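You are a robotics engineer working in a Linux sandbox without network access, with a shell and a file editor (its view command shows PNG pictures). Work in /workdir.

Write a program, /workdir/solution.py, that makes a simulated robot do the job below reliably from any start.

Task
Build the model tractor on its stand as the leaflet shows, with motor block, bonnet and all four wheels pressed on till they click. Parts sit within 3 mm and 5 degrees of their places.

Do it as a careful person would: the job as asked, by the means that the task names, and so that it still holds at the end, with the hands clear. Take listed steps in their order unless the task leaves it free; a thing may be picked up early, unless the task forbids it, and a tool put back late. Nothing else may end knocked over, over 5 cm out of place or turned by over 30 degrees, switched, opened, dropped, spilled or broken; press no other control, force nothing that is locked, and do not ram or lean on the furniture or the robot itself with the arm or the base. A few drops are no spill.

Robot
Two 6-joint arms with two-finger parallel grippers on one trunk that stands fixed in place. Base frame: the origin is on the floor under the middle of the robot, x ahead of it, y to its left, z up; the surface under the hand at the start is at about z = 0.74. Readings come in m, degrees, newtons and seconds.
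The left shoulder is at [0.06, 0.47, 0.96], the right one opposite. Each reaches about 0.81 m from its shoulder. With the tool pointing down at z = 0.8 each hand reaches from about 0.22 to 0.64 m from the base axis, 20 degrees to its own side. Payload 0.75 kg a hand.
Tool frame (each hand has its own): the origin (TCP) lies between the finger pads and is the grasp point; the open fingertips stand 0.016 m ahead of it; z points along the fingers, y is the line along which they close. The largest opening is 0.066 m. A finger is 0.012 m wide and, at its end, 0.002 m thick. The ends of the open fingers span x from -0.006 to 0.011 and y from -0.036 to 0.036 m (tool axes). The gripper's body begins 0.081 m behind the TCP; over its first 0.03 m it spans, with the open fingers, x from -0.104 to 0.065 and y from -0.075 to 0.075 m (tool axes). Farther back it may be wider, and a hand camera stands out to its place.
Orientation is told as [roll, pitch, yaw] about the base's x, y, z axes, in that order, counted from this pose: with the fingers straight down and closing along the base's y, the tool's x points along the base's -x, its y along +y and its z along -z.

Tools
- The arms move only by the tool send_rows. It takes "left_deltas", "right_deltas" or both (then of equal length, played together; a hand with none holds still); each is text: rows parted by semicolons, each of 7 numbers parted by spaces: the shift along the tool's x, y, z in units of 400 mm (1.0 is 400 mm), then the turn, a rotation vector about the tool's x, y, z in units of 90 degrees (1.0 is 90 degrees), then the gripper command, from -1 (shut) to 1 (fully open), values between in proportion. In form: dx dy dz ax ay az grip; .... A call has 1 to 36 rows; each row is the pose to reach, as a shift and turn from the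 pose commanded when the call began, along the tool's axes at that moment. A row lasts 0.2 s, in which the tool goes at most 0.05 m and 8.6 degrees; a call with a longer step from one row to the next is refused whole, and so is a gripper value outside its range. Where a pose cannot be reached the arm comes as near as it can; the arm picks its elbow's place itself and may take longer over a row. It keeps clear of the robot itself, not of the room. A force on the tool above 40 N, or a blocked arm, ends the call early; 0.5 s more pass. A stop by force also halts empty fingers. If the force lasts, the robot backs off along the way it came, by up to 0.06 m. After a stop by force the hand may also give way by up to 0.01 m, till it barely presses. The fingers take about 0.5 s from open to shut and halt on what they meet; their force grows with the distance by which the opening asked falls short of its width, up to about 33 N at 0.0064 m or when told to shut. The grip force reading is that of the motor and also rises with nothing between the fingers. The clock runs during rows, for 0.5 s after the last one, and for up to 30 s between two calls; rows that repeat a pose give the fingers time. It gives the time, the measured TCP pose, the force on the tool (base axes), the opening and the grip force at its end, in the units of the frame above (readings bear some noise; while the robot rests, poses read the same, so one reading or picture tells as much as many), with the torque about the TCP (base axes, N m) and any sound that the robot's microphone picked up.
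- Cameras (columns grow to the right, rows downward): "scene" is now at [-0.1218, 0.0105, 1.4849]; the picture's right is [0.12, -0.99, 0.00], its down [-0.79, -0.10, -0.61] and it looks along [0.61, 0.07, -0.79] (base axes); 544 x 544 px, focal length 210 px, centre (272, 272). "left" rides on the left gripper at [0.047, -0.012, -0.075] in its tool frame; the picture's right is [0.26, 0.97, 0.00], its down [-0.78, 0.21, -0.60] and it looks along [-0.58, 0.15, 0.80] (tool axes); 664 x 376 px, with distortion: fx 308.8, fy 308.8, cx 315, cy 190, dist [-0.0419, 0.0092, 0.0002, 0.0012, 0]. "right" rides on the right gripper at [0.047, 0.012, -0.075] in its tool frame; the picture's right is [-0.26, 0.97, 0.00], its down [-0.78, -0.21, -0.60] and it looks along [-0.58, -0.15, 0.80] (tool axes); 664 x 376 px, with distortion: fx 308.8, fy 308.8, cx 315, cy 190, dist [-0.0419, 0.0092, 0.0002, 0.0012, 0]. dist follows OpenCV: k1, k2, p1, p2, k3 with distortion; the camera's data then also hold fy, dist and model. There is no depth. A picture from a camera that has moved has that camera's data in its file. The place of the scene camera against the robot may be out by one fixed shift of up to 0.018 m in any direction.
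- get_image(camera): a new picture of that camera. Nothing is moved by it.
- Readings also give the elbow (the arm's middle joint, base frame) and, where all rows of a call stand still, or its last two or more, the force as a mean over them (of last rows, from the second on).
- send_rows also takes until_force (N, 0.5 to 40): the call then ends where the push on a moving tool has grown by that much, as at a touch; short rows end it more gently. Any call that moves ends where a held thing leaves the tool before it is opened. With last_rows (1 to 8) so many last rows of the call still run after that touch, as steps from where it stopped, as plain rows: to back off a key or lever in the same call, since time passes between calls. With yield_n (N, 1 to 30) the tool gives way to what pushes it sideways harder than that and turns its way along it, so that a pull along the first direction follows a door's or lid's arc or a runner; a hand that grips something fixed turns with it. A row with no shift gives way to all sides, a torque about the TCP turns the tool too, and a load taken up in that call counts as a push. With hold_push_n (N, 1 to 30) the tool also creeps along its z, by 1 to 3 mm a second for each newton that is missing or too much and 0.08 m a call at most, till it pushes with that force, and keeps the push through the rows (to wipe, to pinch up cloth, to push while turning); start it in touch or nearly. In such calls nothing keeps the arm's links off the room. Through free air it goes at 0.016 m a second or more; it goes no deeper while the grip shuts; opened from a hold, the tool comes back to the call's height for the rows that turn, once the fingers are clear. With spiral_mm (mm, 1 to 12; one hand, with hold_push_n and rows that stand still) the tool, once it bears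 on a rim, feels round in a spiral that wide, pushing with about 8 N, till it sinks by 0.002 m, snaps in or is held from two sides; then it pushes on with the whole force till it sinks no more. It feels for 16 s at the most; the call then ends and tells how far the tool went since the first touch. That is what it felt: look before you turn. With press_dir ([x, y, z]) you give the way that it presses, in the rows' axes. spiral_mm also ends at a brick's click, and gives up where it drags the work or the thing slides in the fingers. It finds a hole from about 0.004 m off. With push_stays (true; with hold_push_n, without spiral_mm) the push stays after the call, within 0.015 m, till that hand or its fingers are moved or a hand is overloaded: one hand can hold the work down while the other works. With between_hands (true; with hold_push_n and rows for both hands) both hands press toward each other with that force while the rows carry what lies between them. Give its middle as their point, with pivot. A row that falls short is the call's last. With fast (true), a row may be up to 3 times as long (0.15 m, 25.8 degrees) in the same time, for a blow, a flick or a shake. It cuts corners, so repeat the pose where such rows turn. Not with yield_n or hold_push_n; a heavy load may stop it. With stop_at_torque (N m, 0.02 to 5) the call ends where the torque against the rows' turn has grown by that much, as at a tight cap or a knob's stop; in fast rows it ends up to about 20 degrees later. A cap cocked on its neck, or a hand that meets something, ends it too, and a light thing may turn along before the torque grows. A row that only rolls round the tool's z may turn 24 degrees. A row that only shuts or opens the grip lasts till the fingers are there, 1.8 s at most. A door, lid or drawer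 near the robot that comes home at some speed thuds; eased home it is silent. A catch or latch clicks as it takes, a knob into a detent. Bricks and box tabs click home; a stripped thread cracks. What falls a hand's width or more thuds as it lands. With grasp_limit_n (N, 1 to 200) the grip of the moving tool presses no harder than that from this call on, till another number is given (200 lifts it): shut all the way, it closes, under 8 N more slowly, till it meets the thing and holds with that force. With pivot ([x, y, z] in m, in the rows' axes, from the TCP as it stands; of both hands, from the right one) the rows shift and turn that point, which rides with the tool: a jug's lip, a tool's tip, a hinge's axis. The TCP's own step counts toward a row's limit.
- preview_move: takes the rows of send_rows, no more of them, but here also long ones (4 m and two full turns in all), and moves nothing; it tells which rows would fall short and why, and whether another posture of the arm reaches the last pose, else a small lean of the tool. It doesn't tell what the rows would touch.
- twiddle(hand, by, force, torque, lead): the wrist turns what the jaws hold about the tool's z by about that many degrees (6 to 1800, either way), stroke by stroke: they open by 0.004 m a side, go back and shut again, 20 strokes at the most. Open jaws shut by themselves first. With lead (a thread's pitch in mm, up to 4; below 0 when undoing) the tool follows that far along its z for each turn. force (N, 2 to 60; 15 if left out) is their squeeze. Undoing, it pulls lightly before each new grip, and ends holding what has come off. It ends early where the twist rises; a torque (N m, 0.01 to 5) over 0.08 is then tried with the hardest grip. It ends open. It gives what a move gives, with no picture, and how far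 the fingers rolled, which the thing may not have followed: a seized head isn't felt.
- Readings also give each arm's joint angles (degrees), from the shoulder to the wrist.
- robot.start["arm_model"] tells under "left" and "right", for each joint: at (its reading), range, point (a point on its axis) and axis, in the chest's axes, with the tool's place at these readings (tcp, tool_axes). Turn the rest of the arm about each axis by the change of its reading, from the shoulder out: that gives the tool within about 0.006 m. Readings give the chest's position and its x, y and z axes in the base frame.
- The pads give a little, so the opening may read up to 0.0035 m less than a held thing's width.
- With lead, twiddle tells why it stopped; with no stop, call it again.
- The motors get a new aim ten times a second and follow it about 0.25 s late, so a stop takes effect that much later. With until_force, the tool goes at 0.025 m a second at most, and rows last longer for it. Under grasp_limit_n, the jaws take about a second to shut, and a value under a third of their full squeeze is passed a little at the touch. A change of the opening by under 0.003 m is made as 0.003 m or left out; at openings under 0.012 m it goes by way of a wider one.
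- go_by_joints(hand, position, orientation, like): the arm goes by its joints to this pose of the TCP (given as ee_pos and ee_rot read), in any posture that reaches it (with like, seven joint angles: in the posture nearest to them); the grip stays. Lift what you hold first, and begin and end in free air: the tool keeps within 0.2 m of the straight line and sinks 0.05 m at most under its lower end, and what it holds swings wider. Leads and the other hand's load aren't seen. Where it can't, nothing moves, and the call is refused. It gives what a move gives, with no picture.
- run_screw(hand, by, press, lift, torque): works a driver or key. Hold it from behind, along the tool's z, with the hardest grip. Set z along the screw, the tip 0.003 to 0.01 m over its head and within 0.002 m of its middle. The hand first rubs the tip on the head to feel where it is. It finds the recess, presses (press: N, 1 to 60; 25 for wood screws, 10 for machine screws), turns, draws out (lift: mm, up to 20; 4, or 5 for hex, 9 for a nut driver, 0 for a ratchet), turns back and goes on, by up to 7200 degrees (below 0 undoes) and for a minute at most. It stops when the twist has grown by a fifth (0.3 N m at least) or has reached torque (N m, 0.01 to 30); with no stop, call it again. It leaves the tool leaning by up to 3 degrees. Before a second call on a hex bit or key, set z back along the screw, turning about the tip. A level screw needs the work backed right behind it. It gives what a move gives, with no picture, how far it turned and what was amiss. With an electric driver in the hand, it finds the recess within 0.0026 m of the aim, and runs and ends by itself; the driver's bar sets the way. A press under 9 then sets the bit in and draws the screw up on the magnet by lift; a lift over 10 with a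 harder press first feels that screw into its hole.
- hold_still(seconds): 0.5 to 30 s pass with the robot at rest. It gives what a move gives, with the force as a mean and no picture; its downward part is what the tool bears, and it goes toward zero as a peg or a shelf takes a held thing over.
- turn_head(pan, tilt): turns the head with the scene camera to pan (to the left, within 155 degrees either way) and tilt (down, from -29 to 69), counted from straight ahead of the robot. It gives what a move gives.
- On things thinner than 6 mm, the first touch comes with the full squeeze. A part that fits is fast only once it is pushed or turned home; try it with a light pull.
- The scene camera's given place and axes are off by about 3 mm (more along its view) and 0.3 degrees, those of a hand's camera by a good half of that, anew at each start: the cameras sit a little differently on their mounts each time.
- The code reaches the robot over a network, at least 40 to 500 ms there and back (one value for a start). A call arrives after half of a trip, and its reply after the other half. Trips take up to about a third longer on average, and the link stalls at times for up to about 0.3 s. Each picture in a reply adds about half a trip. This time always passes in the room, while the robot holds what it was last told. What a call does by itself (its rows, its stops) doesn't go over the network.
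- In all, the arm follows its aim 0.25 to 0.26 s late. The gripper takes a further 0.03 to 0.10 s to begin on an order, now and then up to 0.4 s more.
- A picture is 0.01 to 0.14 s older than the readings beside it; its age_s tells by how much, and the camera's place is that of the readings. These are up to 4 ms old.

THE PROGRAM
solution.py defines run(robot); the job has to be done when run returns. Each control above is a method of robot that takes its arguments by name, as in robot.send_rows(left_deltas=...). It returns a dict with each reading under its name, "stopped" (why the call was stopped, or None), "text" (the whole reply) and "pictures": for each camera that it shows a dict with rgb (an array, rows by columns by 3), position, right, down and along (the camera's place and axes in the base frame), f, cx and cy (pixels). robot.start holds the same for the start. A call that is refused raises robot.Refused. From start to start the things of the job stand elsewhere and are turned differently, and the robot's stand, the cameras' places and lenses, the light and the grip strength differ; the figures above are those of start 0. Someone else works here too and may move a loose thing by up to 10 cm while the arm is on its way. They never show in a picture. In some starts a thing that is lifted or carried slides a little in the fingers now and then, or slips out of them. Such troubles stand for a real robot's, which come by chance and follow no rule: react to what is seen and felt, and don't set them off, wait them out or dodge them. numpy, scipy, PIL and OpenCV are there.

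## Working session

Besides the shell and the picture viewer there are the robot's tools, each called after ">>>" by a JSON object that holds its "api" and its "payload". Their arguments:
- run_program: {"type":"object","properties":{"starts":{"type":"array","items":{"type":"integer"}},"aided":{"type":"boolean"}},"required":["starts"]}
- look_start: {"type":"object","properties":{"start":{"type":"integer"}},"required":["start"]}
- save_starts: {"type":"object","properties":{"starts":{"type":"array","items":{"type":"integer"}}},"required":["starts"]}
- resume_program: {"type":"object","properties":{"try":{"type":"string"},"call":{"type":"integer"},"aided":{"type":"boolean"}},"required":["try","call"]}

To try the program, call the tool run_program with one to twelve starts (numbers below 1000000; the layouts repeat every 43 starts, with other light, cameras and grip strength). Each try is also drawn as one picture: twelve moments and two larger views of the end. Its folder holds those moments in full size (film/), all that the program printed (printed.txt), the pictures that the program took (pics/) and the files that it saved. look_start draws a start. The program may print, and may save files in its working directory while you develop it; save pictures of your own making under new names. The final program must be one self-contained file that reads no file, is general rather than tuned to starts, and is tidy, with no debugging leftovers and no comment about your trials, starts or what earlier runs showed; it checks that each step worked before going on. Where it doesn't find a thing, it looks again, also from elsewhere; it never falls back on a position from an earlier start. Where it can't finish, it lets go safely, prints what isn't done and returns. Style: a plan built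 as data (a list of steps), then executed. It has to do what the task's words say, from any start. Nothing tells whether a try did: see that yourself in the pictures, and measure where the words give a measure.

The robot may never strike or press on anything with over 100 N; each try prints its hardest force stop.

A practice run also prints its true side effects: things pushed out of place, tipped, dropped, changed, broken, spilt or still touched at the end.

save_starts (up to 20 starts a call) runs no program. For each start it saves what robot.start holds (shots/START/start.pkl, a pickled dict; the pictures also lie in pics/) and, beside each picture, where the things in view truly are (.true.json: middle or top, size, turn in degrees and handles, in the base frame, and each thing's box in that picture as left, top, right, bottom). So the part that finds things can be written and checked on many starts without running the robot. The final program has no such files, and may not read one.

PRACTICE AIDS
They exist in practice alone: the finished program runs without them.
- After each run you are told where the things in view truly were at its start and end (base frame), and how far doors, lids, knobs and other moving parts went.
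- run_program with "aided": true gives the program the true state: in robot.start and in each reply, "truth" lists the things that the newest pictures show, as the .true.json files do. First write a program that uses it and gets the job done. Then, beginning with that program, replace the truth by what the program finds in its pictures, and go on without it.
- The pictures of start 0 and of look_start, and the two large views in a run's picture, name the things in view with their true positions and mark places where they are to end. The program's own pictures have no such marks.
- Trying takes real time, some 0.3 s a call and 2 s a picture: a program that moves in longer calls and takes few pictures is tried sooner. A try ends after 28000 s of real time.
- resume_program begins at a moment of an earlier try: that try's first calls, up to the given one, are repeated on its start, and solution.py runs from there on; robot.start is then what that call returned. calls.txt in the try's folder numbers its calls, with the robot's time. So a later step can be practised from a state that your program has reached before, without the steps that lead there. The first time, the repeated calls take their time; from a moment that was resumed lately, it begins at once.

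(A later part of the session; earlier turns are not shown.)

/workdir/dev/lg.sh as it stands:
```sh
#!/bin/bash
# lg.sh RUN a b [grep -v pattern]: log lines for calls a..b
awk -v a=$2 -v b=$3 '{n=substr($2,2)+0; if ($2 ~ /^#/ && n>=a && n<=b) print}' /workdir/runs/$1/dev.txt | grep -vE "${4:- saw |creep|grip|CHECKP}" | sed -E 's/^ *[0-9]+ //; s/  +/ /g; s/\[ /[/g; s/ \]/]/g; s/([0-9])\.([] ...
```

```bash
cd /workdir; cat src/j_handle.py src/l_plan.py
```

```text
# ---------------------------------------------------------------- handling the parts


class Handler(Bench):
    """Picks parts up, sets them down, and turns them over on the table where it must."""

    def pick(self, part, hold):
        arm, grasp, name = hold.arm, inverse(part.pose) @ hold.tool, part.kind.name
        self.park(self.rig.other(arm))
        space = self.space(part, far=part.middle[0] + 30)
        arm.opening = max((min(WIDEST, hold.grasp.width + more) for more in (20, 14, 8)),
                          key=lambda gap: min(4, space.room(hand_model(gap), hold.tool)))
        self.travel(arm, hold.tool @ shift(z=-32))
        picture = self.rig.picture(arm)
        part.loosen(spread((1, 1, 0.2), (0.3, 0.3, 1)), part.level)
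        nudges = [moved(part.pose, step) for step in (0 * X, *circle(5, 6))]
        if not self.measure(arm, picture, part, nudges, least=0.2 * part.kind.contrast,
                            others=[self.chassis] * (part is not self.chassis)):
            raise Trouble(f'the {name} is no longer where it was')
        goal, part.taken_by = part.pose @ grasp, hold.grasp
        for back in (23, 15):
            self.creep(arm, goal @ shift(z=-back))
        self.move(arm, [goal], 5.0)
        if (inverse(goal) @ arm.pose)[2, 3] < -5:
            self.move(arm, [goal @ shift(z=-30)], 10.0)
            raise Trouble(f'the fingers did not get round the {name}')
        self.rig.grip(arm, 0)
        if not -6 < arm.gap - hold.grasp.width < 4:
            self.let_go(arm, part)
            raise Trouble(f'the fingers did not close on the {name} as they should')
        self.take_over(arm, part, grasp)

    def take_over(self, arm, part, grasp):
        """The fingers have centred the part and squared it with their pads."""
        part.source, part.held_gap = part.pose, arm.gap
        part.hand_to(arm)
        part.loosen(spread((0.6, 4, 0.6), (5, 2, 5)), arm.pose @ shift(*FINGERTIP))
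        contact = grasp @ shift(*FINGERTIP)
        misses = -untwist(shift(*-FINGERTIP) @ part.local @ contact)
        self.belief.constrain(arm, part, adjoint(inverse(contact))[[1, 3, 5]], misses[[1, 3, 5]], (0.5, 0.04, 0.025))

    def watch_load(self, arm, picture):
        """Sees how the part sits in the fingers now, even if it has slid."""
        part, tips = self.load(arm), arm.pose @ shift(*FINGERTIP)
        part.loosen(spread((0.4, 0.1, 0.4), (0.3, 1.5, 0.3)), tips)
        slides = [tips @ shift(x, 0, z) @ turn(Y, degrees) @ inverse(tips) @ part.pose
                  for x, z, degrees in ((0, 0, 0), (4, 0, 0), (-4, 0, 0), (0, 5, 0), (0, 0, 14), (0, 0, -14))]
        return self.measure(arm, picture, part, slides, least=0.18)

    def let_go(self, arm, part):
        """Opens as far as there is room, and draws the fingers back."""
        if part.parent is arm:
            part.hand_to(None)
        space, tool = self.space(part, far=part.middle[0] + 30), arm.pose
        self.rig.grip(arm, max((min(WIDEST, round(arm.gap) + more) for more in (16, 11, 7, 5)),
                               key=lambda gap: min(1.5, space.room(hand_model(gap), tool))))
        self.move(arm, [tool @ shift(z=-32)], 8.0)

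    def put(self, part, where):
        """Sets a held part down at this pose."""
        arm = part.parent
        self.park(self.rig.other(arm))
        self.travel(arm, moved(where @ inverse(part.local), Z * 25))
        self.watch_load(arm, self.rig.picture(arm))
        goal = where @ inverse(part.local)
        for height in (15, 7):
            self.creep(arm, moved(goal, Z * height))
        self.move(arm, [moved(goal, -Z * 2.5)], 3.0)
        self.let_go(arm, part)
        part.loosen(spread(1.5, 3), part.level)

    def stops_for(self, part):
        """Poses on plain ground, well away from everything, in which the part would rest safely."""
        clear = np.ones(CELLS.shape[:2], np.uint8)
        clear[cell_of(self.space(part).points)] = 0
        level, clear = self.ground.level_room(), cv2.distanceTransform(clear, cv2.DIST_L2, 5) * CELL
        worth = np.minimum(level - 0.8 * part.model.reach, 15) + np.minimum(clear - part.model.reach, 45)
        worth[(level < 0.8 * part.model.reach + 4) | (clear < part.model.reach + 12) | (abs(CELLS[..., 1]) > 400)
              | (abs(CELLS[..., 0] - self.ground.front - 200) > 145)] = 0
        for _ in range(12):
            cell = np.unravel_index(worth.argmax(), worth.shape)
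            if worth[cell] <= 0:
                break
            for lying, tipping in part.kind.rests:
                for turned in part.kind.unlike([turn(Z, yaw) @ lying for yaw in range(0, 360, 20)] if tipping > 8.5 else [], 7):
                    yield part.kind.standing(turned, *CELLS[cell], self.floor[cell]), 250 / tipping + (60 - worth[cell]) / 3
            worth[np.linalg.norm(CELLS - CELLS[cell], axis=2) < 80] = 0

    def planner(self, part, goal):
        return Planner(self.arms, part.kind, goal, lambda: self.stops_for(part), self.space(part, far=part.middle[0] + 30),
                       part.shunned)

    def set_aside(self, part, planner):
        """Puts a held part where it can best be taken again; a wheel goes back into its cradle."""
        stop = NO_HOLD if part.kind in WHEELS and part.failures else planner.stop(part.parent, part.grasp)
        self.put(part, stop.where if stop.arm else part.source)

    def fetch(self, part, place):
        """Gets the part into a hand so that it can be put on its place, and gives that hold."""
        for _ in range(6):
            on_pegs = part.parent is self.chassis
            if on_pegs:
                part.hand_to(None)
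            else:
                self.locate(part)
            planner = self.planner(part, self.chassis.pose @ place)
            hold = planner.pick(part.pose)
            if hold.arm is None:
                raise Trouble(f'there is no way to take the {part.kind.name}')
            self.pick(part, hold)
            self.move(hold.arm, [moved(hold.arm.pose, 30 * (part.pose[:3, 2] if on_pegs else Z))], 8.0)
            self.watch_load(hold.arm, self.rig.picture(hold.arm))
            last = planner.to_goal(hold.arm, part.grasp, LEEWAY)
            if last.arm:
                return last
            self.set_aside(part, planner)
        raise Trouble(f'the {part.kind.name} could not be brought into a usable grip')


# ---------------------------------------------------------------- the plan

ATTEMPTS = 5


@dataclass
class Step:
    name: str
    action: callable
    details: tuple = ()


def fit(kind, place, side=''):
    """The step that puts one part on its place, which is given in the tractor's axes."""
    return Step(f'fit the {side}{kind.name}', Builder.fit, (kind, place))


ON_DASH, ON_BONNET = shift(-20.0, 0, 80.2), shift(31.5, 0, 96.0)

PLAN = [
    Step('find the chassis and the parts', Builder.take_stock),
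    Step('draw the stand within reach', Builder.draw_stand),
    fit(MOTOR, shift(23.0, 0, 66.0)),
    fit(GRILLE, shift(64.3, 0, 66.0)),
    fit(DASH, ON_DASH),
    fit(BONNET, ON_BONNET),
    fit(REAR_WHEEL, shift(-61.0, 38.0, 66.0) @ turn(X, -90), 'left '),
    fit(REAR_WHEEL, shift(-61.0, -38.0, 66.0) @ turn(X, 90), 'right '),
    fit(FRONT_WHEEL, shift(58.3, 36.0, 48.0) @ turn(X, -90), 'left '),
    fit(FRONT_WHEEL, shift(58.3, -36.0, 48.0) @ turn(X, 90), 'right '),
    fit(BALLAST, shift(87.7, 0, 56.0)),
    fit(SEAT, shift(-60.6, 0, 80.2)),
    fit(MUDGUARD, shift(-61.0, 27.3, 80.2), 'left '),
    fit(MUDGUARD, shift(-61.0, -27.3, 80.2) @ turn(Z, 180), 'right '),
    fit(ROLL_BAR, shift(-86.3, 0, 80.2)),
    fit(STEERING_WHEEL, ON_DASH @ COLUMN),
    fit(AIR_CLEANER, ON_BONNET @ shift(-16.3, -4.6, 14)),
    fit(EXHAUST, ON_BONNET @ shift(18.7, 4.6, 14)),
    Step('check the whole tractor', Builder.check_all),
]


def run(robot):
    builder = Builder(robot, [step.details[0] for step in PLAN if step.action is Builder.fit])
    undone = list(itertools.dropwhile(builder.carry_out, PLAN))
    builder.withdraw()
    print('Not done: ' + ', '.join(step.name for step in undone) if undone else 'The tractor is built.')
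```

```bash
cd /workdir; cat src/k_build.py
```

```text
# ---------------------------------------------------------------- building


class Fitting:
    """A held part at its place on the tractor. Heights count from that place, out along the pegs."""

    def __init__(self, bench, part, place):
        self.bench, self.rig, self.part, self.place = bench, bench.rig, part, place
        self.arm, self.helper = part.parent, bench.rig.other(part.parent)
        self.tip, self.clicks_before = part.kind.travel, bench.rig.clicks

    @property
    def where(self):
        return self.bench.chassis.pose @ self.place

    @property
    def way(self):
        return self.where[:3, 2]

    @property
    def offset(self):
        return inverse(self.where) @ self.part.pose

    @property
    def height(self):
        return self.offset[2, 3]

    @property
    def clicked(self):
        return self.rig.clicks > self.clicks_before

    def tool_at(self, height, aside=0.0):
        return self.where @ shift(*Z * height + aside) @ inverse(self.part.local)

    def watch(self):
        """Measures the part and the chassis from the hand that holds it. True if the chassis was seen."""
        picture = self.rig.picture(self.arm)
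        self.bench.watch_load(self.arm, picture)
        return self.bench.watch_chassis(self.arm, picture, self.part)

    def witness(self):
        """Measures both from the other hand; it looks at a wheel's inner face."""
        bench, point = self.bench, self.where[:3, 3] + self.way * 15
        azimuth = wrap(heading(swing(X, self.way)) - bearing(self.helper, point)) if self.part.kind in WHEELS else 0.0
        seen = False
        with suppress(Trouble):
            picture = bench.look(self.helper, point, 190, azimuth=azimuth, lean=27)
            self.part.loosen(spread(0.7, 0.7), self.part.level)
            seen = (bench.watch_chassis(self.helper, picture, self.part)
                    and bench.measure(self.helper, picture, self.part, others=[bench.chassis]))
        bench.park(self.helper)
        return seen

    def push(self, newtons, radius=0.0):
        """Pushes along the pegs, circling meanwhile round the present spot."""
        arm, point = self.arm, self.part.local[:3, 3]
        order = arm.orders_for([arm.joints])[-1] + arm.sag(-self.way * newtons, point)
        steps = circle(radius * np.linspace(0.3, 1.7, 17).clip(0, 1), 17, 2) @ self.where[:3, :3].T if radius else []
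        laps = [order + arm.sway(step, point, self.way) + arm.sag(0.2 * step, point) for step in steps]
        self.bench.drive(arm, [order, *laps, order], 5.0)

    def feel(self, **manner):
        """Lets the robot press lightly along the pegs by itself."""
        arm = self.arm
        self.rig.play(arm, [arm.aim] * 10, hold_push_n=4, press_dir=(-self.way @ arm.aim[:3, :3]).tolist(), **manner)
        arm.lose_aim()
        self.bench.check_load(arm)

    def engage(self):
        """Lowers the part from just over the pegs and, if it lands on them, feels round. True if it has gone on."""
        for clearance in (11, 4):
            self.bench.creep(self.arm, self.tool_at(self.tip + clearance))
        self.bench.move(self.arm, [self.tool_at(self.tip)], 3.0)
        self.feel()
        if self.height > self.tip - 3.5:
            self.feel(spiral_mm=4)
        self.rig.resync(self.arm)
        self.bench.chassis.loosen(spread((1, 1, 0), (0, 0, 0.5)), self.bench.chassis.pose)
        return self.height <= self.tip - 3

    def slide_on(self):
        """True if the part has gone all the way down, or as far as its catch."""
        for newtons, radius in ((4, 0.0), (6, 1.5), (8, 2.5)):
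            if not self.clicked and (newtons < 5 or self.height > 2.5):
                self.push(newtons, radius)
        self.relax()
        self.watch()
        return self.clicked or (self.height < (4.5 if self.part.kind.clicks else 2.5) and np.linalg.norm(self.offset[:2, 3]) < 4)

    def relax(self):
        self.bench.move(self.arm, [self.arm.pose], 4.0)

    def brace_poses(self):
        """Where the other hand's shut fingertips can hold the stand's plate down, across from a wheel; the best first."""
        chassis, (x, y) = self.bench.chassis, self.place[:2, 3]
        tools, costs = [], []
        for along in (0, 25, -25, 50, -50, 75, -75):
            spot = apply(chassis.pose, (np.clip(x + along, -92, 92), -np.sign(y) * 52, 8))
            for turned in itertools.product(range(0, 360, 30), (0, 15, 30, 45), range(0, 360, 45)):
                tools.append(shift(*spot) @ pointing(*turned) @ shift(*-FINGERTIP))
                costs.append(0.3 * abs(along) + max(0, self.bench.ground.front + 10 - spot[0]))
        costs, space = costs + strain(self.helper, np.array(tools), 0.01), self.bench.space(None, self.arm)
        for index in np.argsort(costs)[:np.isfinite(costs).sum()]:
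            lifted = moved(tools[index], Z * 10)
            if all(space.room(hand_model(0), lifted @ shift(z=-back)) > 7 for back in (0, 30, 70)):
                yield tools[index]

    @contextmanager
    def stand_held(self):
        """A wheel is pressed on from the side, so meanwhile the other hand keeps the stand from sliding."""
        bench, helper = self.bench, self.helper
        self.rig.grip(helper, 0)
        for tool in itertools.islice(self.brace_poses(), 0, 40, 5):
            near = moved(tool, Z * 12) @ shift(z=-16)
            if bench.route(helper, near)[1] < 5:
                break
        else:
            yield
            return
        bench.travel(helper, near)
        bench.creep(helper, moved(tool, Z * 10))
        bench.move(helper, [moved(tool, -Z * 2)], 4.0)
        bench.drive(helper, [helper.orders_for([helper.joints])[-1] + helper.sag(self.way * 4 - Z * 18, FINGERTIP)], 6.0)
        try:
            bench.chassis.loosen(spread((1, 1, 0), (0, 0, 0.5)), bench.chassis.pose)
            self.watch()
            yield
        finally:
            bench.move(helper, [helper.pose, moved(tool, Z * 10), near], 8.0)

    def press_home(self):
        """Pushes harder and harder till the part clicks."""
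        start = self.height
        for newtons in (9, 12, 15, 18, 21, 24, 27):
            if not self.clicked and self.height > start - 6:
                self.push(newtons)
        self.relax()
        return self.clicked

    def draw_back(self):
        """Takes the part straight off the pegs."""
        self.bench.move(self.arm, [moved(self.arm.pose, self.way * max(0, self.tip + 15 - self.height))], 5.0)
        self.rig.resync(self.arm)
        self.arm.anchor()

    def attempt(self):
        """True if the part has been put on; otherwise it is over the pegs again."""
        with self.stand_held() if self.part.kind in WHEELS else nullcontext():
            done = self.engage() and self.slide_on() and (not self.part.kind.clicks or self.press_home())
            if not done:
                self.draw_back()
        return done

    def carry_out(self):
        self.bench.park(self.helper)
        self.bench.travel(self.arm, self.tool_at(self.tip + 20))
        for attempt in range(4):
            seen = self.watch()
            if attempt or not seen or self.part.kind is REAR_WHEEL:
                seen = self.witness() or seen
            if not seen:
                raise Trouble('the chassis is not where it was')
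            if self.attempt():
                return
        raise Trouble(f'the {self.part.kind.name} does not go on')


class Builder(Handler):
    """The steps of the job."""

    def take_stock(self):
        for arm in self.arms:
            self.calibrate(arm)
        pictures = self.overview()
        for picture in pictures:
            self.ground.add(picture)
        self.floor, self.far = self.ground.heights(), self.ground.front + 385
        self.survey(pictures)

    def stand_goal(self):
        """Where the stand should be: clear of the boards and the table's edge, with the ballast's and the mudguards'
        places in a hand's reach."""
        stand, nearest = self.chassis, max(340.0, self.ground.front + 68)
        obstacles = np.vstack([CELLS[self.ground.boards], self.space(stand).points[:, :2]])
        awkward = [[shift(90, 0, 80) @ pointing(0, 8, roll) for roll in (0, 180)],
                   *([shift(-61, 27 * side, 90) @ pointing(90 * side, 15) @ shift(*-FINGERTIP)] for side in SIDES)]

        def clearance(where):
            beyond = abs(apply(inverse(where), np.c_[obstacles, np.zeros(len(obstacles))])[:, :2]) - (105, 62)
            return beyond.max(1).min(initial=20)

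        def cost(step):
            where = moved(stand.pose, step)
            spares = [max(arm.spare(where @ np.array(tools)).max() for arm in self.arms) for tools in awkward]
            room = min(clearance(moved(stand.pose, step * share)) for share in (0.25, 0.5, 0.75, 1))
            return (sum(1.5 * max(0, 17 - spare) for spare in spares) + 0.3 * max(0, self.ground.front + 85 - where[0, 3])
                    + 0.2 * abs(where[0, 3] - 352) + 0.15 * abs(where[1, 3]) + 0.05 * abs(step[1])
                    + 3 * max(0, min(8, clearance(stand.pose)) - room) + 10 * step.any())

        steps = itertools.product(np.minimum(0, nearest + np.arange(0, 25, 6) - stand.pose[0, 3]), range(-80, 81, 10), [0])
        return moved(stand.pose, min(np.array([(0, 0, 0), *steps]), key=cost))

    def draw_stand(self):
        """Slides the stand over the table to where the hands can work on all of the tractor."""
        stand, goal = self.chassis, self.stand_goal()
        step = (goal - stand.pose)[:3, 3]
        if not step.any():
            return
        planner = self.planner(stand, goal)
        hold = planner.cheapest_pick(stand.pose, planner.finish)
        if hold.arm is None:
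            raise Trouble('there is no way to take hold of the stand')
        arm, newtons = hold.arm, 6.0
        self.pick(stand, hold)
        for _ in range(30):
            left = (goal - stand.pose)[:3, 3] @ unit(step)
            if left < 6:
                break
            aim = moved(goal @ inverse(stand.local), -unit(step) * max(0.4 * left, left - 22))
            self.drive(arm, [arm.orders_for([arm.angles(aim)])[-1] + arm.sag(unit(step) * newtons + Z * 4, FINGERTIP)], 8.0)
            newtons = np.clip(newtons + 0.25 * (aim - arm.pose)[:3, 3] @ unit(step), 0, 18)
        self.move(arm, [arm.pose], 5.0)
        self.let_go(arm, stand)
        self.refind_chassis(self.arms)
        if apart(stand.pose, goal)[0] > 30:
            raise Trouble('the stand did not follow the hand')

    def watch_chassis(self, arm, picture, part):
        self.chassis.loosen(spread((0.2, 0.2, 0), (0, 0, 0.1)), self.chassis.pose)
        return self.measure(arm, picture.without([part]), self.chassis, spans=(10, 6, 4, 3, 2, 2))

    def mount(self, part, place):
        """Notes that a part is on its place, or with None that it is not."""
        part.place = place
        fitted = [solid.at(part.place) for part in self.parts if part.place is not None for solid in part.model.solids]
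        self.chassis.model = Model(CHASSIS.model.solids + fitted)

    def pictures_of(self, point, arm):
        """Pictures of a point on the tractor, one after the other, at first from where this hand is."""
        if arm:
            yield arm, self.rig.picture(arm)
        nearer = self.nearer_arm(point)
        for arm, roll in ((nearer, 0), (self.rig.other(nearer), 0), (nearer, 90 * nearer.side)):
            self.park(self.rig.other(arm))
            yield arm, self.look(arm, point, 165, lean=12, roll=roll)

    def sits(self, part, place, arm=None):
        """Whether pictures show a part on its place. If not, the part is left with the pose that they show."""
        shifts = [shift(z=4), shift(z=8)] + [turn(Z, 180)] * (part.kind.turns == 1)
        astray = 0
        for arm, picture in self.pictures_of(apply(self.chassis.pose @ place, part.model.middle), arm):
            where = self.chassis.pose @ place
            part.restart(self.chassis, place, spread((0.5, 0.5, 1.5), 1.5), where)
            if self.watch_chassis(arm, picture, part) and self.measure(
                    arm, picture, part, [where @ step for step in shifts], least=0.2, others=[self.chassis]):
                offset = inverse(place) @ part.local
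                if np.linalg.norm(offset[:3, 3]) < 2.5 and angle(offset[:3, 2], Z) < 5 and part.kind.alike(offset, np.eye(4), 30):
                    return True
                astray += 1
                if astray == 2:
                    return False
        part.hand_to(None)
        return False

    def put_on(self, part, place):
        """Puts a loose part on its place, and gives that place as the part has been turned."""
        hold = self.fetch(part, place)
        place = inverse(self.chassis.pose) @ hold.where
        try:
            Fitting(self, part, place).carry_out()
        except Trouble:
            if part.parent is hold.arm:
                part.shunned.append(hold.grasp)
            elif np.linalg.norm((part.pose - hold.where)[:2, 3]) < 15:
                self.sits(part, place)
            raise
        self.let_go(hold.arm, part)
        if not part.kind.clicks and not self.sits(part, place, hold.arm):
            raise Trouble(f'the {part.kind.name} does not sit on its place')
        return place

    def fit(self, kind, place):
        """Takes the nearest loose part of this kind and puts it on its place."""
        part = min((part for part in self.parts if part.kind is kind and part.place is None),
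                   key=lambda part: np.linalg.norm(part.middle - apply(self.chassis.pose, place[:3, 3])))
        try:
            self.mount(part, self.put_on(part, place))
        except Trouble:
            part.failures += 1
            with suppress(Trouble):
                if part.parent in self.arms:
                    self.set_aside(part, self.planner(part, self.chassis.pose @ place))
            raise
        if kind in WHEELS:
            with suppress(Trouble):
                self.refind_chassis([self.nearer_arm(apply(self.chassis.pose, place[:3, 3]))])

    def check_all(self):
        """Looks once more at each part that is not held by a catch, and puts it back if it has come off."""
        for part in self.parts:
            place = part.place
            if not part.kind.clicks:
                self.mount(part, None)
                if self.sits(part, place):
                    self.mount(part, place)
                else:
                    self.fit(part.kind, place)

    def recover(self):
        """Frees the hands after trouble, and makes sure of the chassis."""
        for arm in self.arms:
            part = self.load(arm)
            if part is self.chassis:
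                self.let_go(arm, part)
            elif part:
                self.put(part, part.source)
            self.back_off(arm)
        if self.chassis.found:
            self.refind_chassis([self.nearer_arm(self.chassis.middle)])

    def carry_out(self, step):
        """True if the step was done, in however many attempts."""
        for _ in range(ATTEMPTS):
            try:
                step.action(self, *step.details)
                return True
            except Trouble as trouble:
                print(f'{step.name}: {trouble}')
                with suppress(Trouble):
                    self.recover()
        return False

    def withdraw(self):
        for arm in self.arms:
            with suppress(Trouble):
                self.park(arm)
```

```bash
cd /workdir; for s in 0 3 4 5 9 12 19 26 28 33 36 38; do echo "=== $s"; grep -E "STEP|trouble|Trouble|: the |: there" runs/015_start$s/dev.txt | sed -E 's/^ *//; s/  +/ /g; s/ cpu[0-9.]+//' | cut -c1-150 | head -40; done | head -150; cat dev/hooks2.py | head -150
```

```text
=== 0
615 #265 TROUBLE fit the left rear wheel: the chassis is not where it was
770 #332 >> stopped in row 3 (right hand): the force on the tool passed its limit at 40 N (the readings are from after the stop); the commanded pose i
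810 #343 >> stopped in row 9 (right hand): the force on the tool passed its limit at 40 N (the readings are from after the stop); the commanded pose i
810 #343 TROUBLE fit the left rear wheel: the chassis is not where it was
879 #367 >> stopped in row 8 (right hand): the force on the tool passed its limit at 40 N (the readings are from after the stop); the commanded pose i
879 #367 TROUBLE fit the left rear wheel: the hand was held up on its way
882 #369 >> stopped in row 7 (right hand): the force on the tool passed its limit at 40 N (the readings are from after the stop); the commanded pose i
936 #391 TROUBLE fit the right rear wheel: there is no way to take the rear wheel
993 #407 TROUBLE fit the right rear wheel: there is no way to take the rear wheel
1051 #423 TROUBLE fit the right rear wheel: there is no way to take the rear wheel
=== 3
672 #301 TROUBLE fit the left rear wheel: the chassis is not where it was
765 #342 >> stopped in row 4 (left hand): the force on the tool passed its limit at 40 N (the readings are from after the stop); the commanded pose is
783 #348 >> stopped in row 3 (right hand): the force on the tool passed its limit at 40 N (the readings are from after the stop); the commanded pose i
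833 #365 >> stopped in row 22 (right hand): the force on the tool passed its limit at 43 N (the readings are from after the stop); the commanded pose 
852 #373 TROUBLE fit the right rear wheel: the hand was held up on its way
941 #413 >> stopped in row 4 (left hand): the force on the tool passed its limit at 40 N (the readings are from after the stop); the commanded pose is
979 #429 TROUBLE fit the right rear wheel: the chassis is not where it was
1105 #481 TROUBLE fit the right rear wheel: the chassis is not where it was
1185 #511 >> left hand out of reach, approached as far as the arm can: row 12 (row 12: the arm would meet the other arm; short by 0.019 m and 2.0 degr
1265 #540 TROUBLE fit the left front wheel: the chassis is not where it was
1598 #662 TROUBLE fit the left front wheel: the front wheel could not be brought into a usable grip
1874 #751 TROUBLE fit the left front wheel: the front wheel is no longer where it was
=== 4
391 #161 TROUBLE fit the grille: the fingers did not close on the grille as they should
550 #234 TROUBLE fit the grille: the grille does not go on
737 #310 TROUBLE fit the bonnet: there is no way to take the bonnet
765 #319 TROUBLE fit the bonnet: there is no way to take the bonnet
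815 #331 TROUBLE fit the bonnet: there is no way to take the bonnet
1024 #403 TROUBLE fit the left rear wheel: the chassis is not where it was
1117 #442 >> stopped in row 4 (right hand): the force on the tool passed its limit at 40 N (the readings are from after the stop); the commanded pose 
1164 #459 TROUBLE fit the left rear wheel: the chassis is not where it was
1467 #561 TROUBLE fit the left rear wheel: the rear wheel does not go on
=== 5
336 #140 TROUBLE fit the grille: there is no way to take the grille
370 #148 TROUBLE fit the grille: there is no way to take the grille
426 #160 TROUBLE fit the grille: there is no way to take the grille
789 #297 TROUBLE fit the left rear wheel: the chassis is not where it was
828 #308 TROUBLE fit the left rear wheel: there is no way to take the rear wheel
872 #320 TROUBLE fit the left rear wheel: there is no way to take the rear wheel
=== 9
645 #264 >> stopped in row 2 (right hand): the force on the tool passed its limit at 40 N (the readings are from after the stop); the commanded pose i
696 #281 TROUBLE fit the left rear wheel: the chassis is not where it was
742 #295 TROUBLE fit the left rear wheel: there is no way to take the rear wheel
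841 #328 TROUBLE fit the left rear wheel: the chassis is not where it was
841 #328 TROUBLE fit the right rear wheel: there is no free way for the hand
841 #328 TROUBLE fit the right rear wheel: there is no free way for the hand
841 #328 TROUBLE fit the right rear wheel: there is no free way for the hand
=== 12
741 #309 >> stopped in row 11 (right hand): the force on the tool passed its limit at 40 N (the readings are from after the stop); the commanded pose 
771 #322 TROUBLE fit the left rear wheel: the chassis is not where it was
888 #369 TROUBLE fit the left rear wheel: the chassis is not where it was
924 #381 TROUBLE fit the left rear wheel: there is no way to take the rear wheel
1059 #433 TROUBLE fit the right rear wheel: the chassis is not where it was
1192 #488 TROUBLE fit the right rear wheel: the chassis is not where it was
1600 #643 TROUBLE fit the right front wheel: the chassis is not where it was
1931 #760 TROUBLE fit the ballast: the ballast does not go on
2226 #888 TROUBLE fit the right mudguard: the chassis is not where it was
2317 #923 TROUBLE fit the right mudguard: the mudguard does not sit on its place
2469 #985 TROUBLE fit the right mudguard: the mudguard does not go on
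=== 19
655 #283 TROUBLE fit the left rear wheel: the chassis is not where it was
675 #291 TROUBLE fit the left rear wheel: there is no way to take the rear wheel
705 #299 TROUBLE fit the left rear wheel: there is no way to take the rear wheel
737 #307 TROUBLE fit the right rear wheel: there is no way to take the rear wheel
761 #313 TROUBLE fit the right rear wheel: there is no way to take the rear wheel
791 #321 TROUBLE fit the right rear wheel: there is no way to take the rear wheel
=== 26
530 #234 >> stopped in row 5 (right hand): the held thing left the tool; the commanded pose is now the measured one
530 #234 TROUBLE fit the bonnet: the bonnet slipped out of the fingers
733 #305 TROUBLE fit the bonnet: the bonnet does not go on
781 #325 >> stopped in row 2 (right hand): the held thing left the tool; the commanded pose is now the measured one
781 #325 TROUBLE fit the bonnet: the bonnet slipped out of the fingers
978 #405 TROUBLE fit the left rear wheel: the chassis is not where it was
1030 #425 >> right hand out of reach, approached as far as the arm can: row 18 (row 18: the arm would meet the other arm; short by 0.028 m and 0.0 deg
1230 #496 TROUBLE fit the right rear wheel: the chassis is not where it was
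1373 #542 TROUBLE fit the right rear wheel: the chassis is not where it was
1701 #636 TROUBLE fit the right rear wheel: the rear wheel does not go on
=== 28
348 #159 TROUBLE fit the grille: the fingers did not close on the grille as they should
532 #243 >> stopped in row 7 (right hand): the held thing left the tool; the commanded pose is now the measured one
532 #243 TROUBLE fit the bonnet: the bonnet slipped out of the fingers
768 #325 TROUBLE fit the bonnet: the bonnet does not go on
1052 #439 >> stopped in row 7 (left hand): the force on the tool passed its limit at 40 N (the readings are from after the stop); the commanded pose i
1052 #439 TROUBLE fit the right rear wheel: the chassis is not where it was
1055 #441 >> stopped in row 7 (left hand): the force on the tool passed its limit at 40 N (the readings are from after the stop); the commanded pose i
1111 #463 >> stopped in row 7 (left hand): the force on the tool passed its limit at 40 N (the readings are from after the stop); the commanded pose i
1111 #463 TROUBLE fit the right rear wheel: the hand was held up on its way
1199 #501 TROUBLE fit the right rear wheel: the hand was held up on its way
1260 #519 >> stopped in row 7 (right hand): the held thing left the tool; the commanded pose is now the measured one
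1260 #519 TROUBLE fit the left front wheel: the front wheel slipped out of the fingers
1355 #553 TROUBLE fit the left front wheel: the chassis is not where it was
1449 #584 TROUBLE fit the left front wheel: the chassis is not where it was
=== 33
550 #198 TROUBLE fit the motor block: the motor block could not be brought into a usable grip
907 #323 TROUBLE fit the motor block: the motor block could not be brought into a usable grip
1255 #448 TROUBLE fit the motor block: the motor block could not be brought into a usable grip
=== 36
144 #63 TROUBLE draw the stand within reach: the fingers did not get round the chassis
164 #72 TROUBLE draw the stand within reach: the fingers did not get round the chassis
183 #81 TROUBLE draw the stand within reach: the fingers did not get round the chassis
=== 38
266 #111 >> stopped in row 11 (left hand): the held thing left the tool; the commanded pose is now the measured one
266 #111 TROUBLE fit the motor block: the motor block slipped out of the fingers
361 #155 >> stopped in row 8 (left hand): the held thing left the tool; the commanded pose is now the measured one
361 #155 TROUBLE fit the grille: the grille slipped out of the fingers
780 #330 TROUBLE fit the left rear wheel: the chassis is not where it was
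932 #386 TROUBLE fit the left rear wheel: the chassis is not where it was
996 #411 TROUBLE fit the left rear wheel: there is no way to take the rear wheel
1092 #452 >> stopped in row 2 (left hand): the force on the tool passed its limit at 43 N (the readings are from after the stop); the commanded pose i
1147 #481 >> stopped in row 3 (left hand): the force on the tool passed its limit at 40 N (the readings are from after the stop); the commanded pose i
1181 #492 TROUBLE fit the right rear wheel: the chassis is not where it was
1238 #515 >> stopped in row 6 (left hand): the held thing left the tool; the commanded pose is now the measured one
1238 #515 TROUBLE fit the right rear wheel: the hand was held up on its way
1344 #555 TROUBLE fit the right rear wheel: the hand was held up on its way
1349 #559 >> stopped in row 5 (left hand): the force on the tool passed its limit at 40 N (the readings are from after the stop); the commanded pose i
NAMES={'grey motor block':MOTOR,'radiator grille':GRILLE,'dash and fuel tank':DASH,'teal bonnet':BONNET,'rear tractor wheel':REAR_WHEEL,'front tractor wheel':FRONT_WHEEL,'front ballast':BALLAST,'brown tractor seat':SEAT,'mudguard':MUDGUARD,'roll bar':ROLL_BAR,'steering wheel':STEERING_WHEEL,'air cleaner':AIR_CLEANER,'exhaust stack':EXHAUST,'tractor chassis on its stand':CHASSIS}
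def brief(x):
    if isinstance(x,Thing): return f'{x.kind.name}@{x.middle.round()} tilt{angle(x.pose[:3,2],Z):.0f} yaw{heading(x.pose):.0f}'
    if isinstance(x,Arm): return x.name
    if isinstance(x,Hold): return f'Hold({x.cost:.0f} {x.arm.name} w{x.grasp.width} tcp{x.tool[:3,3].round()} z{x.tool[:3,2].round(2)} x{x.tool[:3,0].round(1)} inpart z{(inverse(x.where)@x.tool)[:3,2].round(1)} y{(inverse(x.where)@x.tool)[:3,1].round(1)} p{(inverse(x.where)@x.tool)[:3,3].round()})' if x.arm else 'NOHOLD'
    if isinstance(x,(bool,np.bool_,float,int,str)): return str(x)
    if isinstance(x,tuple): return ','.join(map(brief,x))
    return ''
def truth_near(robot,thing):
    ts=[t for t in robot.truth if NAMES.get(t['name']) is thing.kind]
    if not ts: return ''
    t=min(ts,key=lambda t:np.linalg.norm(np.array(t['centre'])*1000-thing.middle))
    return f"TRUE{(np.array(t['centre'])*1000-thing.middle).round()} tilt{t.get('tilt')} yaw{wrap(t.get('yaw',0)-90):.0f}"
def traced(cls,name):
    f=getattr(cls,name)
    def g(self,*a,**k):
        t=time.process_time()
        r=f(self,*a,**k)
        say('<',name,brief(r),*[brief(x)+(' '+truth_near(self.rig.robot,x) if name in('inspect','sits') else '') for x in a if isinstance(x,Thing)],'cpu%.1f'%(time.process_time()-t)); return r
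    setattr(cls,name,g)
for n in('pick','put','inspect','survey','sits','refind_chassis'): traced(Builder,n)
for n in('pick','stop'): traced(Planner,n)
def offs(f):
    o=f.offset; return f'{o[:3,3].round(1)} r{np.degrees(log_rot(o)).round(1)}'
def traced_f(name):
    f=getattr(Fitting,name)
    def g(self,*a,**k):
        r=f(self,*a,**k); rep=LOG['last']
        say('   f.'+name,*a,*k,brief(r),offs(self),'F',np.round(rep[self.arm.name+'_ft_force']),'CLICK' if self.clicked else ''); return r
    setattr(Fitting,name,g)
for n in('watch','witness','push','feel','engage','slide_on','press_home'): traced_f(n)
_bp=Fitting.brace_poses
def brace_poses(self):
    for i,t in enumerate(_bp(self)):
        if i%5==0: say('   brace',apply(inverse(self.bench.chassis.pose)@t,FINGERTIP).round(),t[:3,2].round(2))
        yield t
Fitting.brace_poses=brace_poses
_route=Bench.route
def route(self,arm,goal):
    t=time.process_time(); p,s=_route(self,arm,goal); t=time.process_time()-t
    if s>1 or t>3: say('   route',arm.name,goal[:3,3].round(),'legs',None if p is None else len(p),'short',float(s),'cpu %.1f'%t)
    return p,s
Bench.route=route
_travel=Bench.travel
def travel(self,arm,goal):
    try: _travel(self,arm,goal)
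    finally: LOG['marks'].append(('travel',ncall(),arm.name,(arm.pose-goal)[:3,3]))
Bench.travel=travel
_fco=Fitting.carry_out
def fco(self):
    say('  FITTING',self.part.kind.name,self.arm.name,'z',self.tool_at(0)[:3,2].round(2),'x',self.tool_at(0)[:3,0].round(1)); return _fco(self)
Fitting.carry_out=fco
_creep=Bench.creep
def creep(self,arm,goal):
    _creep(self,arm,goal); say('     creep',(apply(arm.pose,FINGERTIP)-apply(goal,FINGERTIP)).round(1),'%.1f'%apart(arm.pose,goal)[1])
Bench.creep=creep
_measure=Bench.measure
def measure(self,arm,picture,thing,*a,**k):
    before=inverse(arm.camera.pose)@thing.pose
    r=_measure(self,arm,picture,thing,*a,**k)
    LOG['pics'][picture.number].setdefault('tried',[]).append((thing.kind.name,before,inverse(arm.camera.pose)@thing.pose,r,[(p.kind.name,p.place) for p in self.parts if p.place is not None] if thing is self.chassis else []))
    if not r: say('  NOT SEEN',arm.name,thing.kind.name)
    return r
Bench.measure=measure
_rwr=Search.right_way_round
def rwr(self,s):
    ways=_rwr(self,s); say('   ways',*['%.0f/%.2f'%(w.score,w.support) for w in ways[:4]]); return ways
Search.right_way_round=rwr
_grip=Rig.grip
def grip(self,arm,o): _grip(self,arm,o); say('     grip',o,'gap',arm.gap,LOG['last'][arm.name+'_finger_force'])
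Rig.grip=grip
_sg=Builder.stand_goal
def sg(self): g=_sg(self); say('stand',self.chassis.pose[:3,3],heading(self.chassis.pose),'->',g[:3,3],'front',self.ground.front); return g
Builder.stand_goal=sg
def print(*a): say('TROUBLE' if ':' in a[0] else '',*a)
_sightings=Builder.sightings
def sightings(self,part,pictures,near=None):
    t=time.process_time(); r=_sightings(self,part,pictures,near)
    say('< sightings',part.kind.name,*['%s %.0f/%.2f'%(apply(x.pose,part.model.middle).round(),x.score,x.support) for x in r[:3]],'cpu%.1f'%(time.process_time()-t)); return r
Builder.sightings=sightings
def quick_sightings(self,part,pictures,near=None):
    taken=[p.middle for p in self.parts if p.found and p is not part and p.place is None]
    pts=[np.array(t['centre'])*1000 for t in self.rig.robot.all_truth[::-1] if NAMES.get(t['name']) is part.kind]
    pts=[p for p in pts if all(np.linalg.norm(p-q)>25 for q in taken) and p[2]<797]
    if not pts or near is not None: return sightings(self,part,pictures,near)
    search=Search(pictures,part.kind,pts[0])
    return [search.refined(search.guesses(2))] if search.pictures else []
class TimeUp(Exception): pass
CAP=2600
_note=Rig.note
def note(self,reply):
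    if reply.get('time_s',0)>CAP: raise TimeUp()
    return _note(self,reply)
Rig.note=note
def dev_run(robot,b=None,first=0,last=99,most=2):
    b=b or Builder(robot,[s.details[0] for s in PLAN if s.action is Builder.fit]); bad=[]
    try:
        for i,step in list(enumerate(PLAN))[first:last]:
            say('=====',i,step.name)
            if step.action is Builder.check_all and bad: break
            if not b.carry_out(step):
                bad.append(step.name); say('FAILED',step.name)
                if i<3 or len(bad)>=most: break
            checkpoint(b,str(i))
        b.withdraw()
    except TimeUp: bad.append('TIME UP')
    say('END',bad); builtins.print('END',bad)
```

```bash
cd /workdir; grep -n "=====" runs/015_start0/dev.txt | cut -c1-100; dev/lg.sh 015_start0 222 345 "CHECKP" 230 | head -120
```

```text
1:   0 #0 ===== 0 find the chassis and the parts
18:  92 #57 ===== 1 draw the stand within reach
31: 169 #78 ===== 2 fit the motor block
80: 290 #127 ===== 3 fit the grille
112: 351 #154 ===== 4 fit the dash
142: 403 #180 ===== 5 fit the bonnet
174: 484 #213 ===== 6 fit the left rear wheel
322: 882 #369 ===== 7 fit the right rear wheel
#222 creep [-0.3 -0.1 -1.2] 0.1
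#224 grip 0 gap 21.5 33.2
#224 < pick rear wheel@[414 -366 791] tilt91 yaw178
#226 saw r rear wheel 0.5 165 [-0.2 0.3 -0.4] [-0.8 0.9 0.2]
#226 FITTING rear wheel right z [-0 -0.02 -1] x [-1 0 0]
#228 saw r rear wheel 0.47 165 [0 0.1 0.2] [0.3 -0.3 -0]
#228 saw r chassis 0.4 432 [0.1 -0.3 -0.1] [-0 0 0.1]
#228 f.watch True [2 -0.7 39] r[0.4 -0.6 0] F [0 -0 1] 
#229 grip 66.0 gap 66.0 0.1
#231 saw l chassis 0.36 902 [0.7 0.2 -0.9] [-0 -0.1 0.1]
#231 saw l rear wheel 0.53 110 [0.2 -0.3 0.2] [0.2 -0.2 -0.1]
#232 f.witness True [4 0.6 40.5] r[0.8 -1 -0.3] F [-0 1 1] 
#233 grip 0 gap 0.0 23.3
#233 brace [-61 -52 8] [-0 -0.5 -0.87]
#235 creep [0.9 0.7 0.3] 0.4
#238 saw r rear wheel 0.48 163 [-0.1 0.1 -0.1] [-0 0 0.2]
#238 saw r chassis 0.37 407 [-0.2 0.4 -0.1] [0 0 0]
#238 f.watch True [5.9 1.4 41.2] r[1 -1 -0.2] F [-1 -1 0] 
#239 creep [0.8 -0.3 -1] 0.4
#240 creep [0.4 1.7 0.7] 0.1
#242 f.feel [-0 1.1 15.2] r[0.7 -0.3 -0.4] F [-7 -9 4] 
#243 >> the right tool went since the first touch: [0.0, 0.0137, 0.0003] | stopped in row 10 (right hand): it sank and bears again, or is held from two sides; the commanded pose is now the measured one
#243 f.feel spiral_mm [-0.2 0.6 1.9] r[1.6 -0.2 -0.3] F [-1 -1 2] 
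#244 f.engage True [-0 0.5 1.9] r[1.6 -0.2 -0.3] F [-6 -6 1] 
#245 f.push 4 0.0 [-0 0.5 1.7] r[1.6 -0.3 -0.4] F [-3 -6 5] 
#247 saw r rear wheel 0.44 167 [0.1 -0.1 -0.1] [-0 0.1 -0.2]
#247 saw r chassis 0.37 387 [0.2 0 -0.5] [0 0.1 -0]
#247 f.watch True [-0.1 -0 1.5] r[1.5 -0.2 -0.5] F [-8 -8 2] 
#247 f.slide_on True [-0.1 -0 1.5] r[1.5 -0.2 -0.5] F [-8 -8 2] 
#248 f.push 9 [-0.6 0.6 -0.1] r[0.7 -0.6 -0.3] F [4 -5 8] 
#249 f.push 12 [-1.6 1.1 -4.3] r[-0.2 -0.2 -0] F [-2 -14 3] 
#250 f.push 15 [-2.7 2.5 -7.2] r[-1.1 -0.2 0.4] F [3 -11 4] 
#251 f.press_home False [-2.9 2.4 -6.8] r[-1.2 -0.5 0.5] F [-5 -5 7] 
#254 saw r rear wheel 0.48 166 [0 0.1 0.3] [0.4 -0.5 0.1]
#254 NOT SEEN right chassis
#254 f.watch False [-1.5 2.3 31.2] r[-1.1 -1.3 0.9] F [8 9 -3] 
#255 grip 66.0 gap 66.0 0.1
#258 f.witness False [-4.3 1.4 31.9] r[-1.1 -1.1 1] F [4 5 -4] 
#260 saw r rear wheel 0.47 166 [0 0 0] [-0 -0.1 0]
#261 creep [-1.1 -0.4 -0.1] 0.2
#262 creep [2.1 0.2 0.9] 0.3
#264 grip 38 gap 37.6 0.1
#265 < put rear wheel@[417 -365 792] tilt91 yaw178
#265 TROUBLE fit the left rear wheel: the chassis is not where it was
#266 grip 66.0 gap 65.7 0.0
#268 saw r chassis 0.39 940 [-1.7 -5.4 -0.7] [-0 -0 3]
#268 < refind_chassis
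#272 ways 12975/0.54 9886/0.52
#272 saw r rear wheel 0.55 226 [-0.2 -0.1 0.1] [0.3 -0 -0]
#272 < inspect True rear wheel@[415 -365 791] tilt90 yaw179 TRUE[-2 -3 1] tilt90 yaw-91
#272 < pick Hold(0 right w21 tcp[427 -365 830] z[-0.04 -0 -1] x[-1 0 0] inpart z[-1 -0.3 -0] y[-0 0 -1] p[41 0 11])
#274 saw r rear wheel 0.53 153 [-0.3 0.4 1.1] [0.3 -0.3 0.1]
#275 creep [-0.3 0.3 1.8] 0.4
#276 creep [-0.3 -1 -2.1] 0.2
#278 grip 0 gap 21.8 33.4
#278 < pick rear wheel@[415 -367 791] tilt89 yaw180
#280 saw r rear wheel 0.43 175 [-0.2 -0.6 0.7] [1.1 0.6 -0.4]
#280 FITTING rear wheel right z [0.01 0.01 -1] x [-1 -0 -0]
#282 saw r rear wheel 0.45 178 [-0 -0.1 -0] [0.1 0.2 0]
#282 saw r chassis 0.42 439 [1.1 0.9 -0.1] [0 -0.1 -0]
#282 f.watch True [2.6 -1 34.8] r[0.2 0.3 0.1] F [1 1 2] 
#284 saw l chassis 0.37 895 [0.9 0 -0.5] [-0 -0 -0.1]
#284 saw l rear wheel 0.48 108 [0.4 0.2 -0.4] [-0.2 -0.1 0.4]
#285 f.witness True [4.6 0.7 35.3] r[0.2 0.1 0.3] F [-0 -1 1] 
#286 grip 0 gap 0.0 26.0
#286 brace [-61 -52 8] [-0 -0.5 -0.87]
#288 creep [0.4 -0.3 1] 0.6
#291 saw r rear wheel 0.45 173 [-0.2 0.1 0.3] [0.1 0.1 0.3]
#291 saw r chassis 0.39 418 [0 -0.1 -0] [-0 0 0.1]
#291 f.watch True [7 1.5 36.5] r[0.4 0.1 0.5] F [-2 -1 -1] 
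#292 creep [2.6 -1.4 -0.6] 0.3
#293 creep [-0.4 0.2 0.2] 0.3
#295 f.feel [-0.2 0.7 7.6] r[-0.2 0.1 -0.1] F [-9 -11 -2] 
#296 f.engage True [-0.2 0.9 7.3] r[-0.2 0.1 -0.1] F [-1 -1 0] 
#297 f.push 4 0.0 [0.1 0.6 4.5] r[-0.5 0.4 -0.1] F [-5 -9 -1] 
#298 f.push 6 1.5 [-0.5 0.8 1.9] r[-0.5 1.4 -0.6] F [2 -5 4] 
#300 saw r rear wheel 0.45 158 [0.4 1 -0.5] [-1.7 -0.9 3.7]
#300 saw r chassis 0.41 339 [0 -0.1 -0.5] [0 -0 -0.2]
#300 f.watch True [-0.1 1 1.8] r[-2.4 0.3 2.8] F [-13 -14 2] 
#300 f.slide_on True [-0.1 1 1.8] r[-2.4 0.3 2.8] F [-13 -14 2] 
#301 f.push 9 [-0.7 1.9 0.3] r[-2.3 1.2 2.5] F [-5 -16 2] 
#302 f.push 12 [-0.9 2 -0.4] r[-2.6 1.4 2.2] F [-8 -23 4] 
#303 f.push 15 [-1.2 2 -1.9] r[-2.9 1.9 1.9] F [-4 -20 4] 
#304 f.push 18 [-2 2 -3] r[-3.3 2.4 1.7] F [-2 -23 4] 
#305 f.push 21 [-3.4 2.9 -4.7] r[-3.3 3.4 1.7] F [-3 -27 7] 
#306 f.press_home False [-2.9 3.7 -3.1] r[-3.6 3.4 1.1] F [-0 -1 1] 
#309 saw r rear wheel 0.45 158 [1.4 -3.5 0.5] [0.2 -1.8 -1.4]
#309 saw r chassis 0.43 420 [-0.1 -0.5 0.1] [-0.1 0 0.1]
#309 f.watch True [0.4 -0.9 33] r[-3.7 1.6 -0.7] F [8 7 -4] 
#310 grip 66.0 gap 66.0 0.1
#312 saw l chassis 0.36 874 [0.3 -0 -0.4] [-0 -0 0.1]
#312 saw l rear wheel 0.4 118 [0.5 0.8 0] [-0.3 -0.2 0.9]
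#313 f.witness True [-1.5 -1.4 32.8] r[-4 1.7 0.3] F [5 4 -3] 
#314 grip 0 gap 0.0 25.8
#314 brace [-61 -52 8] [-0 -0.5 -0.87]
#316 creep [0.4 0.5 0.1] 0.3
#319 saw r rear wheel 0.39 155 [-0.3 0 0] [0.1 0.3 0.2]
#319 saw r chassis 0.41 402 [-0.2 0.4 -0.2] [0 0 0.1]
#319 f.watch True [-3.7 -3.1 32.3] r[-4 2.2 0.8] F [3 3 -3] 
#320 creep [1.1 -0.8 0.5] 0.5
#321 creep [1.2 1.2 0] 0.3
#323 f.feel [-0.2 2 1.4] r[0.4 -0.1 -0.8] F [-14 -17 1] 
#324 f.engage True [-0.2 2.1 1.4] r[0.1 -0.2 -0.8] F [3 2 4] 
#325 f.push 4 0.0 [-0.2 2.1 0.9] r[-0.1 -0.1 -1] F [-0 -6 2] 
#327 saw r rear wheel 0.34 158 [0.1 -0.9 0.2] [-0 -0 -1.3]
#327 saw r chassis 0.37 322 [0.1 -0.2 -0.4] [0 -0 -0.1]
#327 f.watch True [-0.3 0.7 1.4] r[-0.5 -0.3 -2.6] F [-12 -13 -0] 
#327 f.slide_on True [-0.3 0.7 1.4] r[-0.5 -0.3 -2.6] F [-12 -13 -0] 
#328 f.push 9 [-0.4 1.4 0.5] r[-0.8 -0 -3.1] F [6 -4 10] 
#329 f.push 12 [-0.3 1.3 0.4] r[-1 0.2 -3.4] F [-8 -24 2] 
#330 f.push 15 [-0.5 1.2 -1] r[-1.5 0.6 -3.7] F [-1 -20 4] 
#331 f.push 18 [-1 0.7 -2.3] r[-1.7 1.3 -4.2] F [-5 -26 3] 
#332 >> stopped in row 3 (right hand): the force on the tool passed its limit at 40 N (the readings are from after the stop); the commanded pose is now the measured one
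#332 f.push 21 [-1.9 0.5 -2.5] r[-1.8 1.4 -4.5] F [-2 -2 -1] 
#333 f.push 24 [-5.3 2.5 -11.5] r[-3.5 2.8 -3.5] F [5 -21 -6] 
#334 f.press_home False [-5.6 2.2 -11] r[-3.9 2.7 -3.7] F [-7 -9 -9] 
#338 saw r rear wheel 0.44 170 [-1.2 2.7 -1.3] [3.4 3.3 0.1]
#338 NOT SEEN right chassis
#338 f.watch False [-4.1 -1.2 17.5] r[0.1 8 -3.6] F [12 14 -7] 
#339 grip 66.0 gap 66.0 0.1
```

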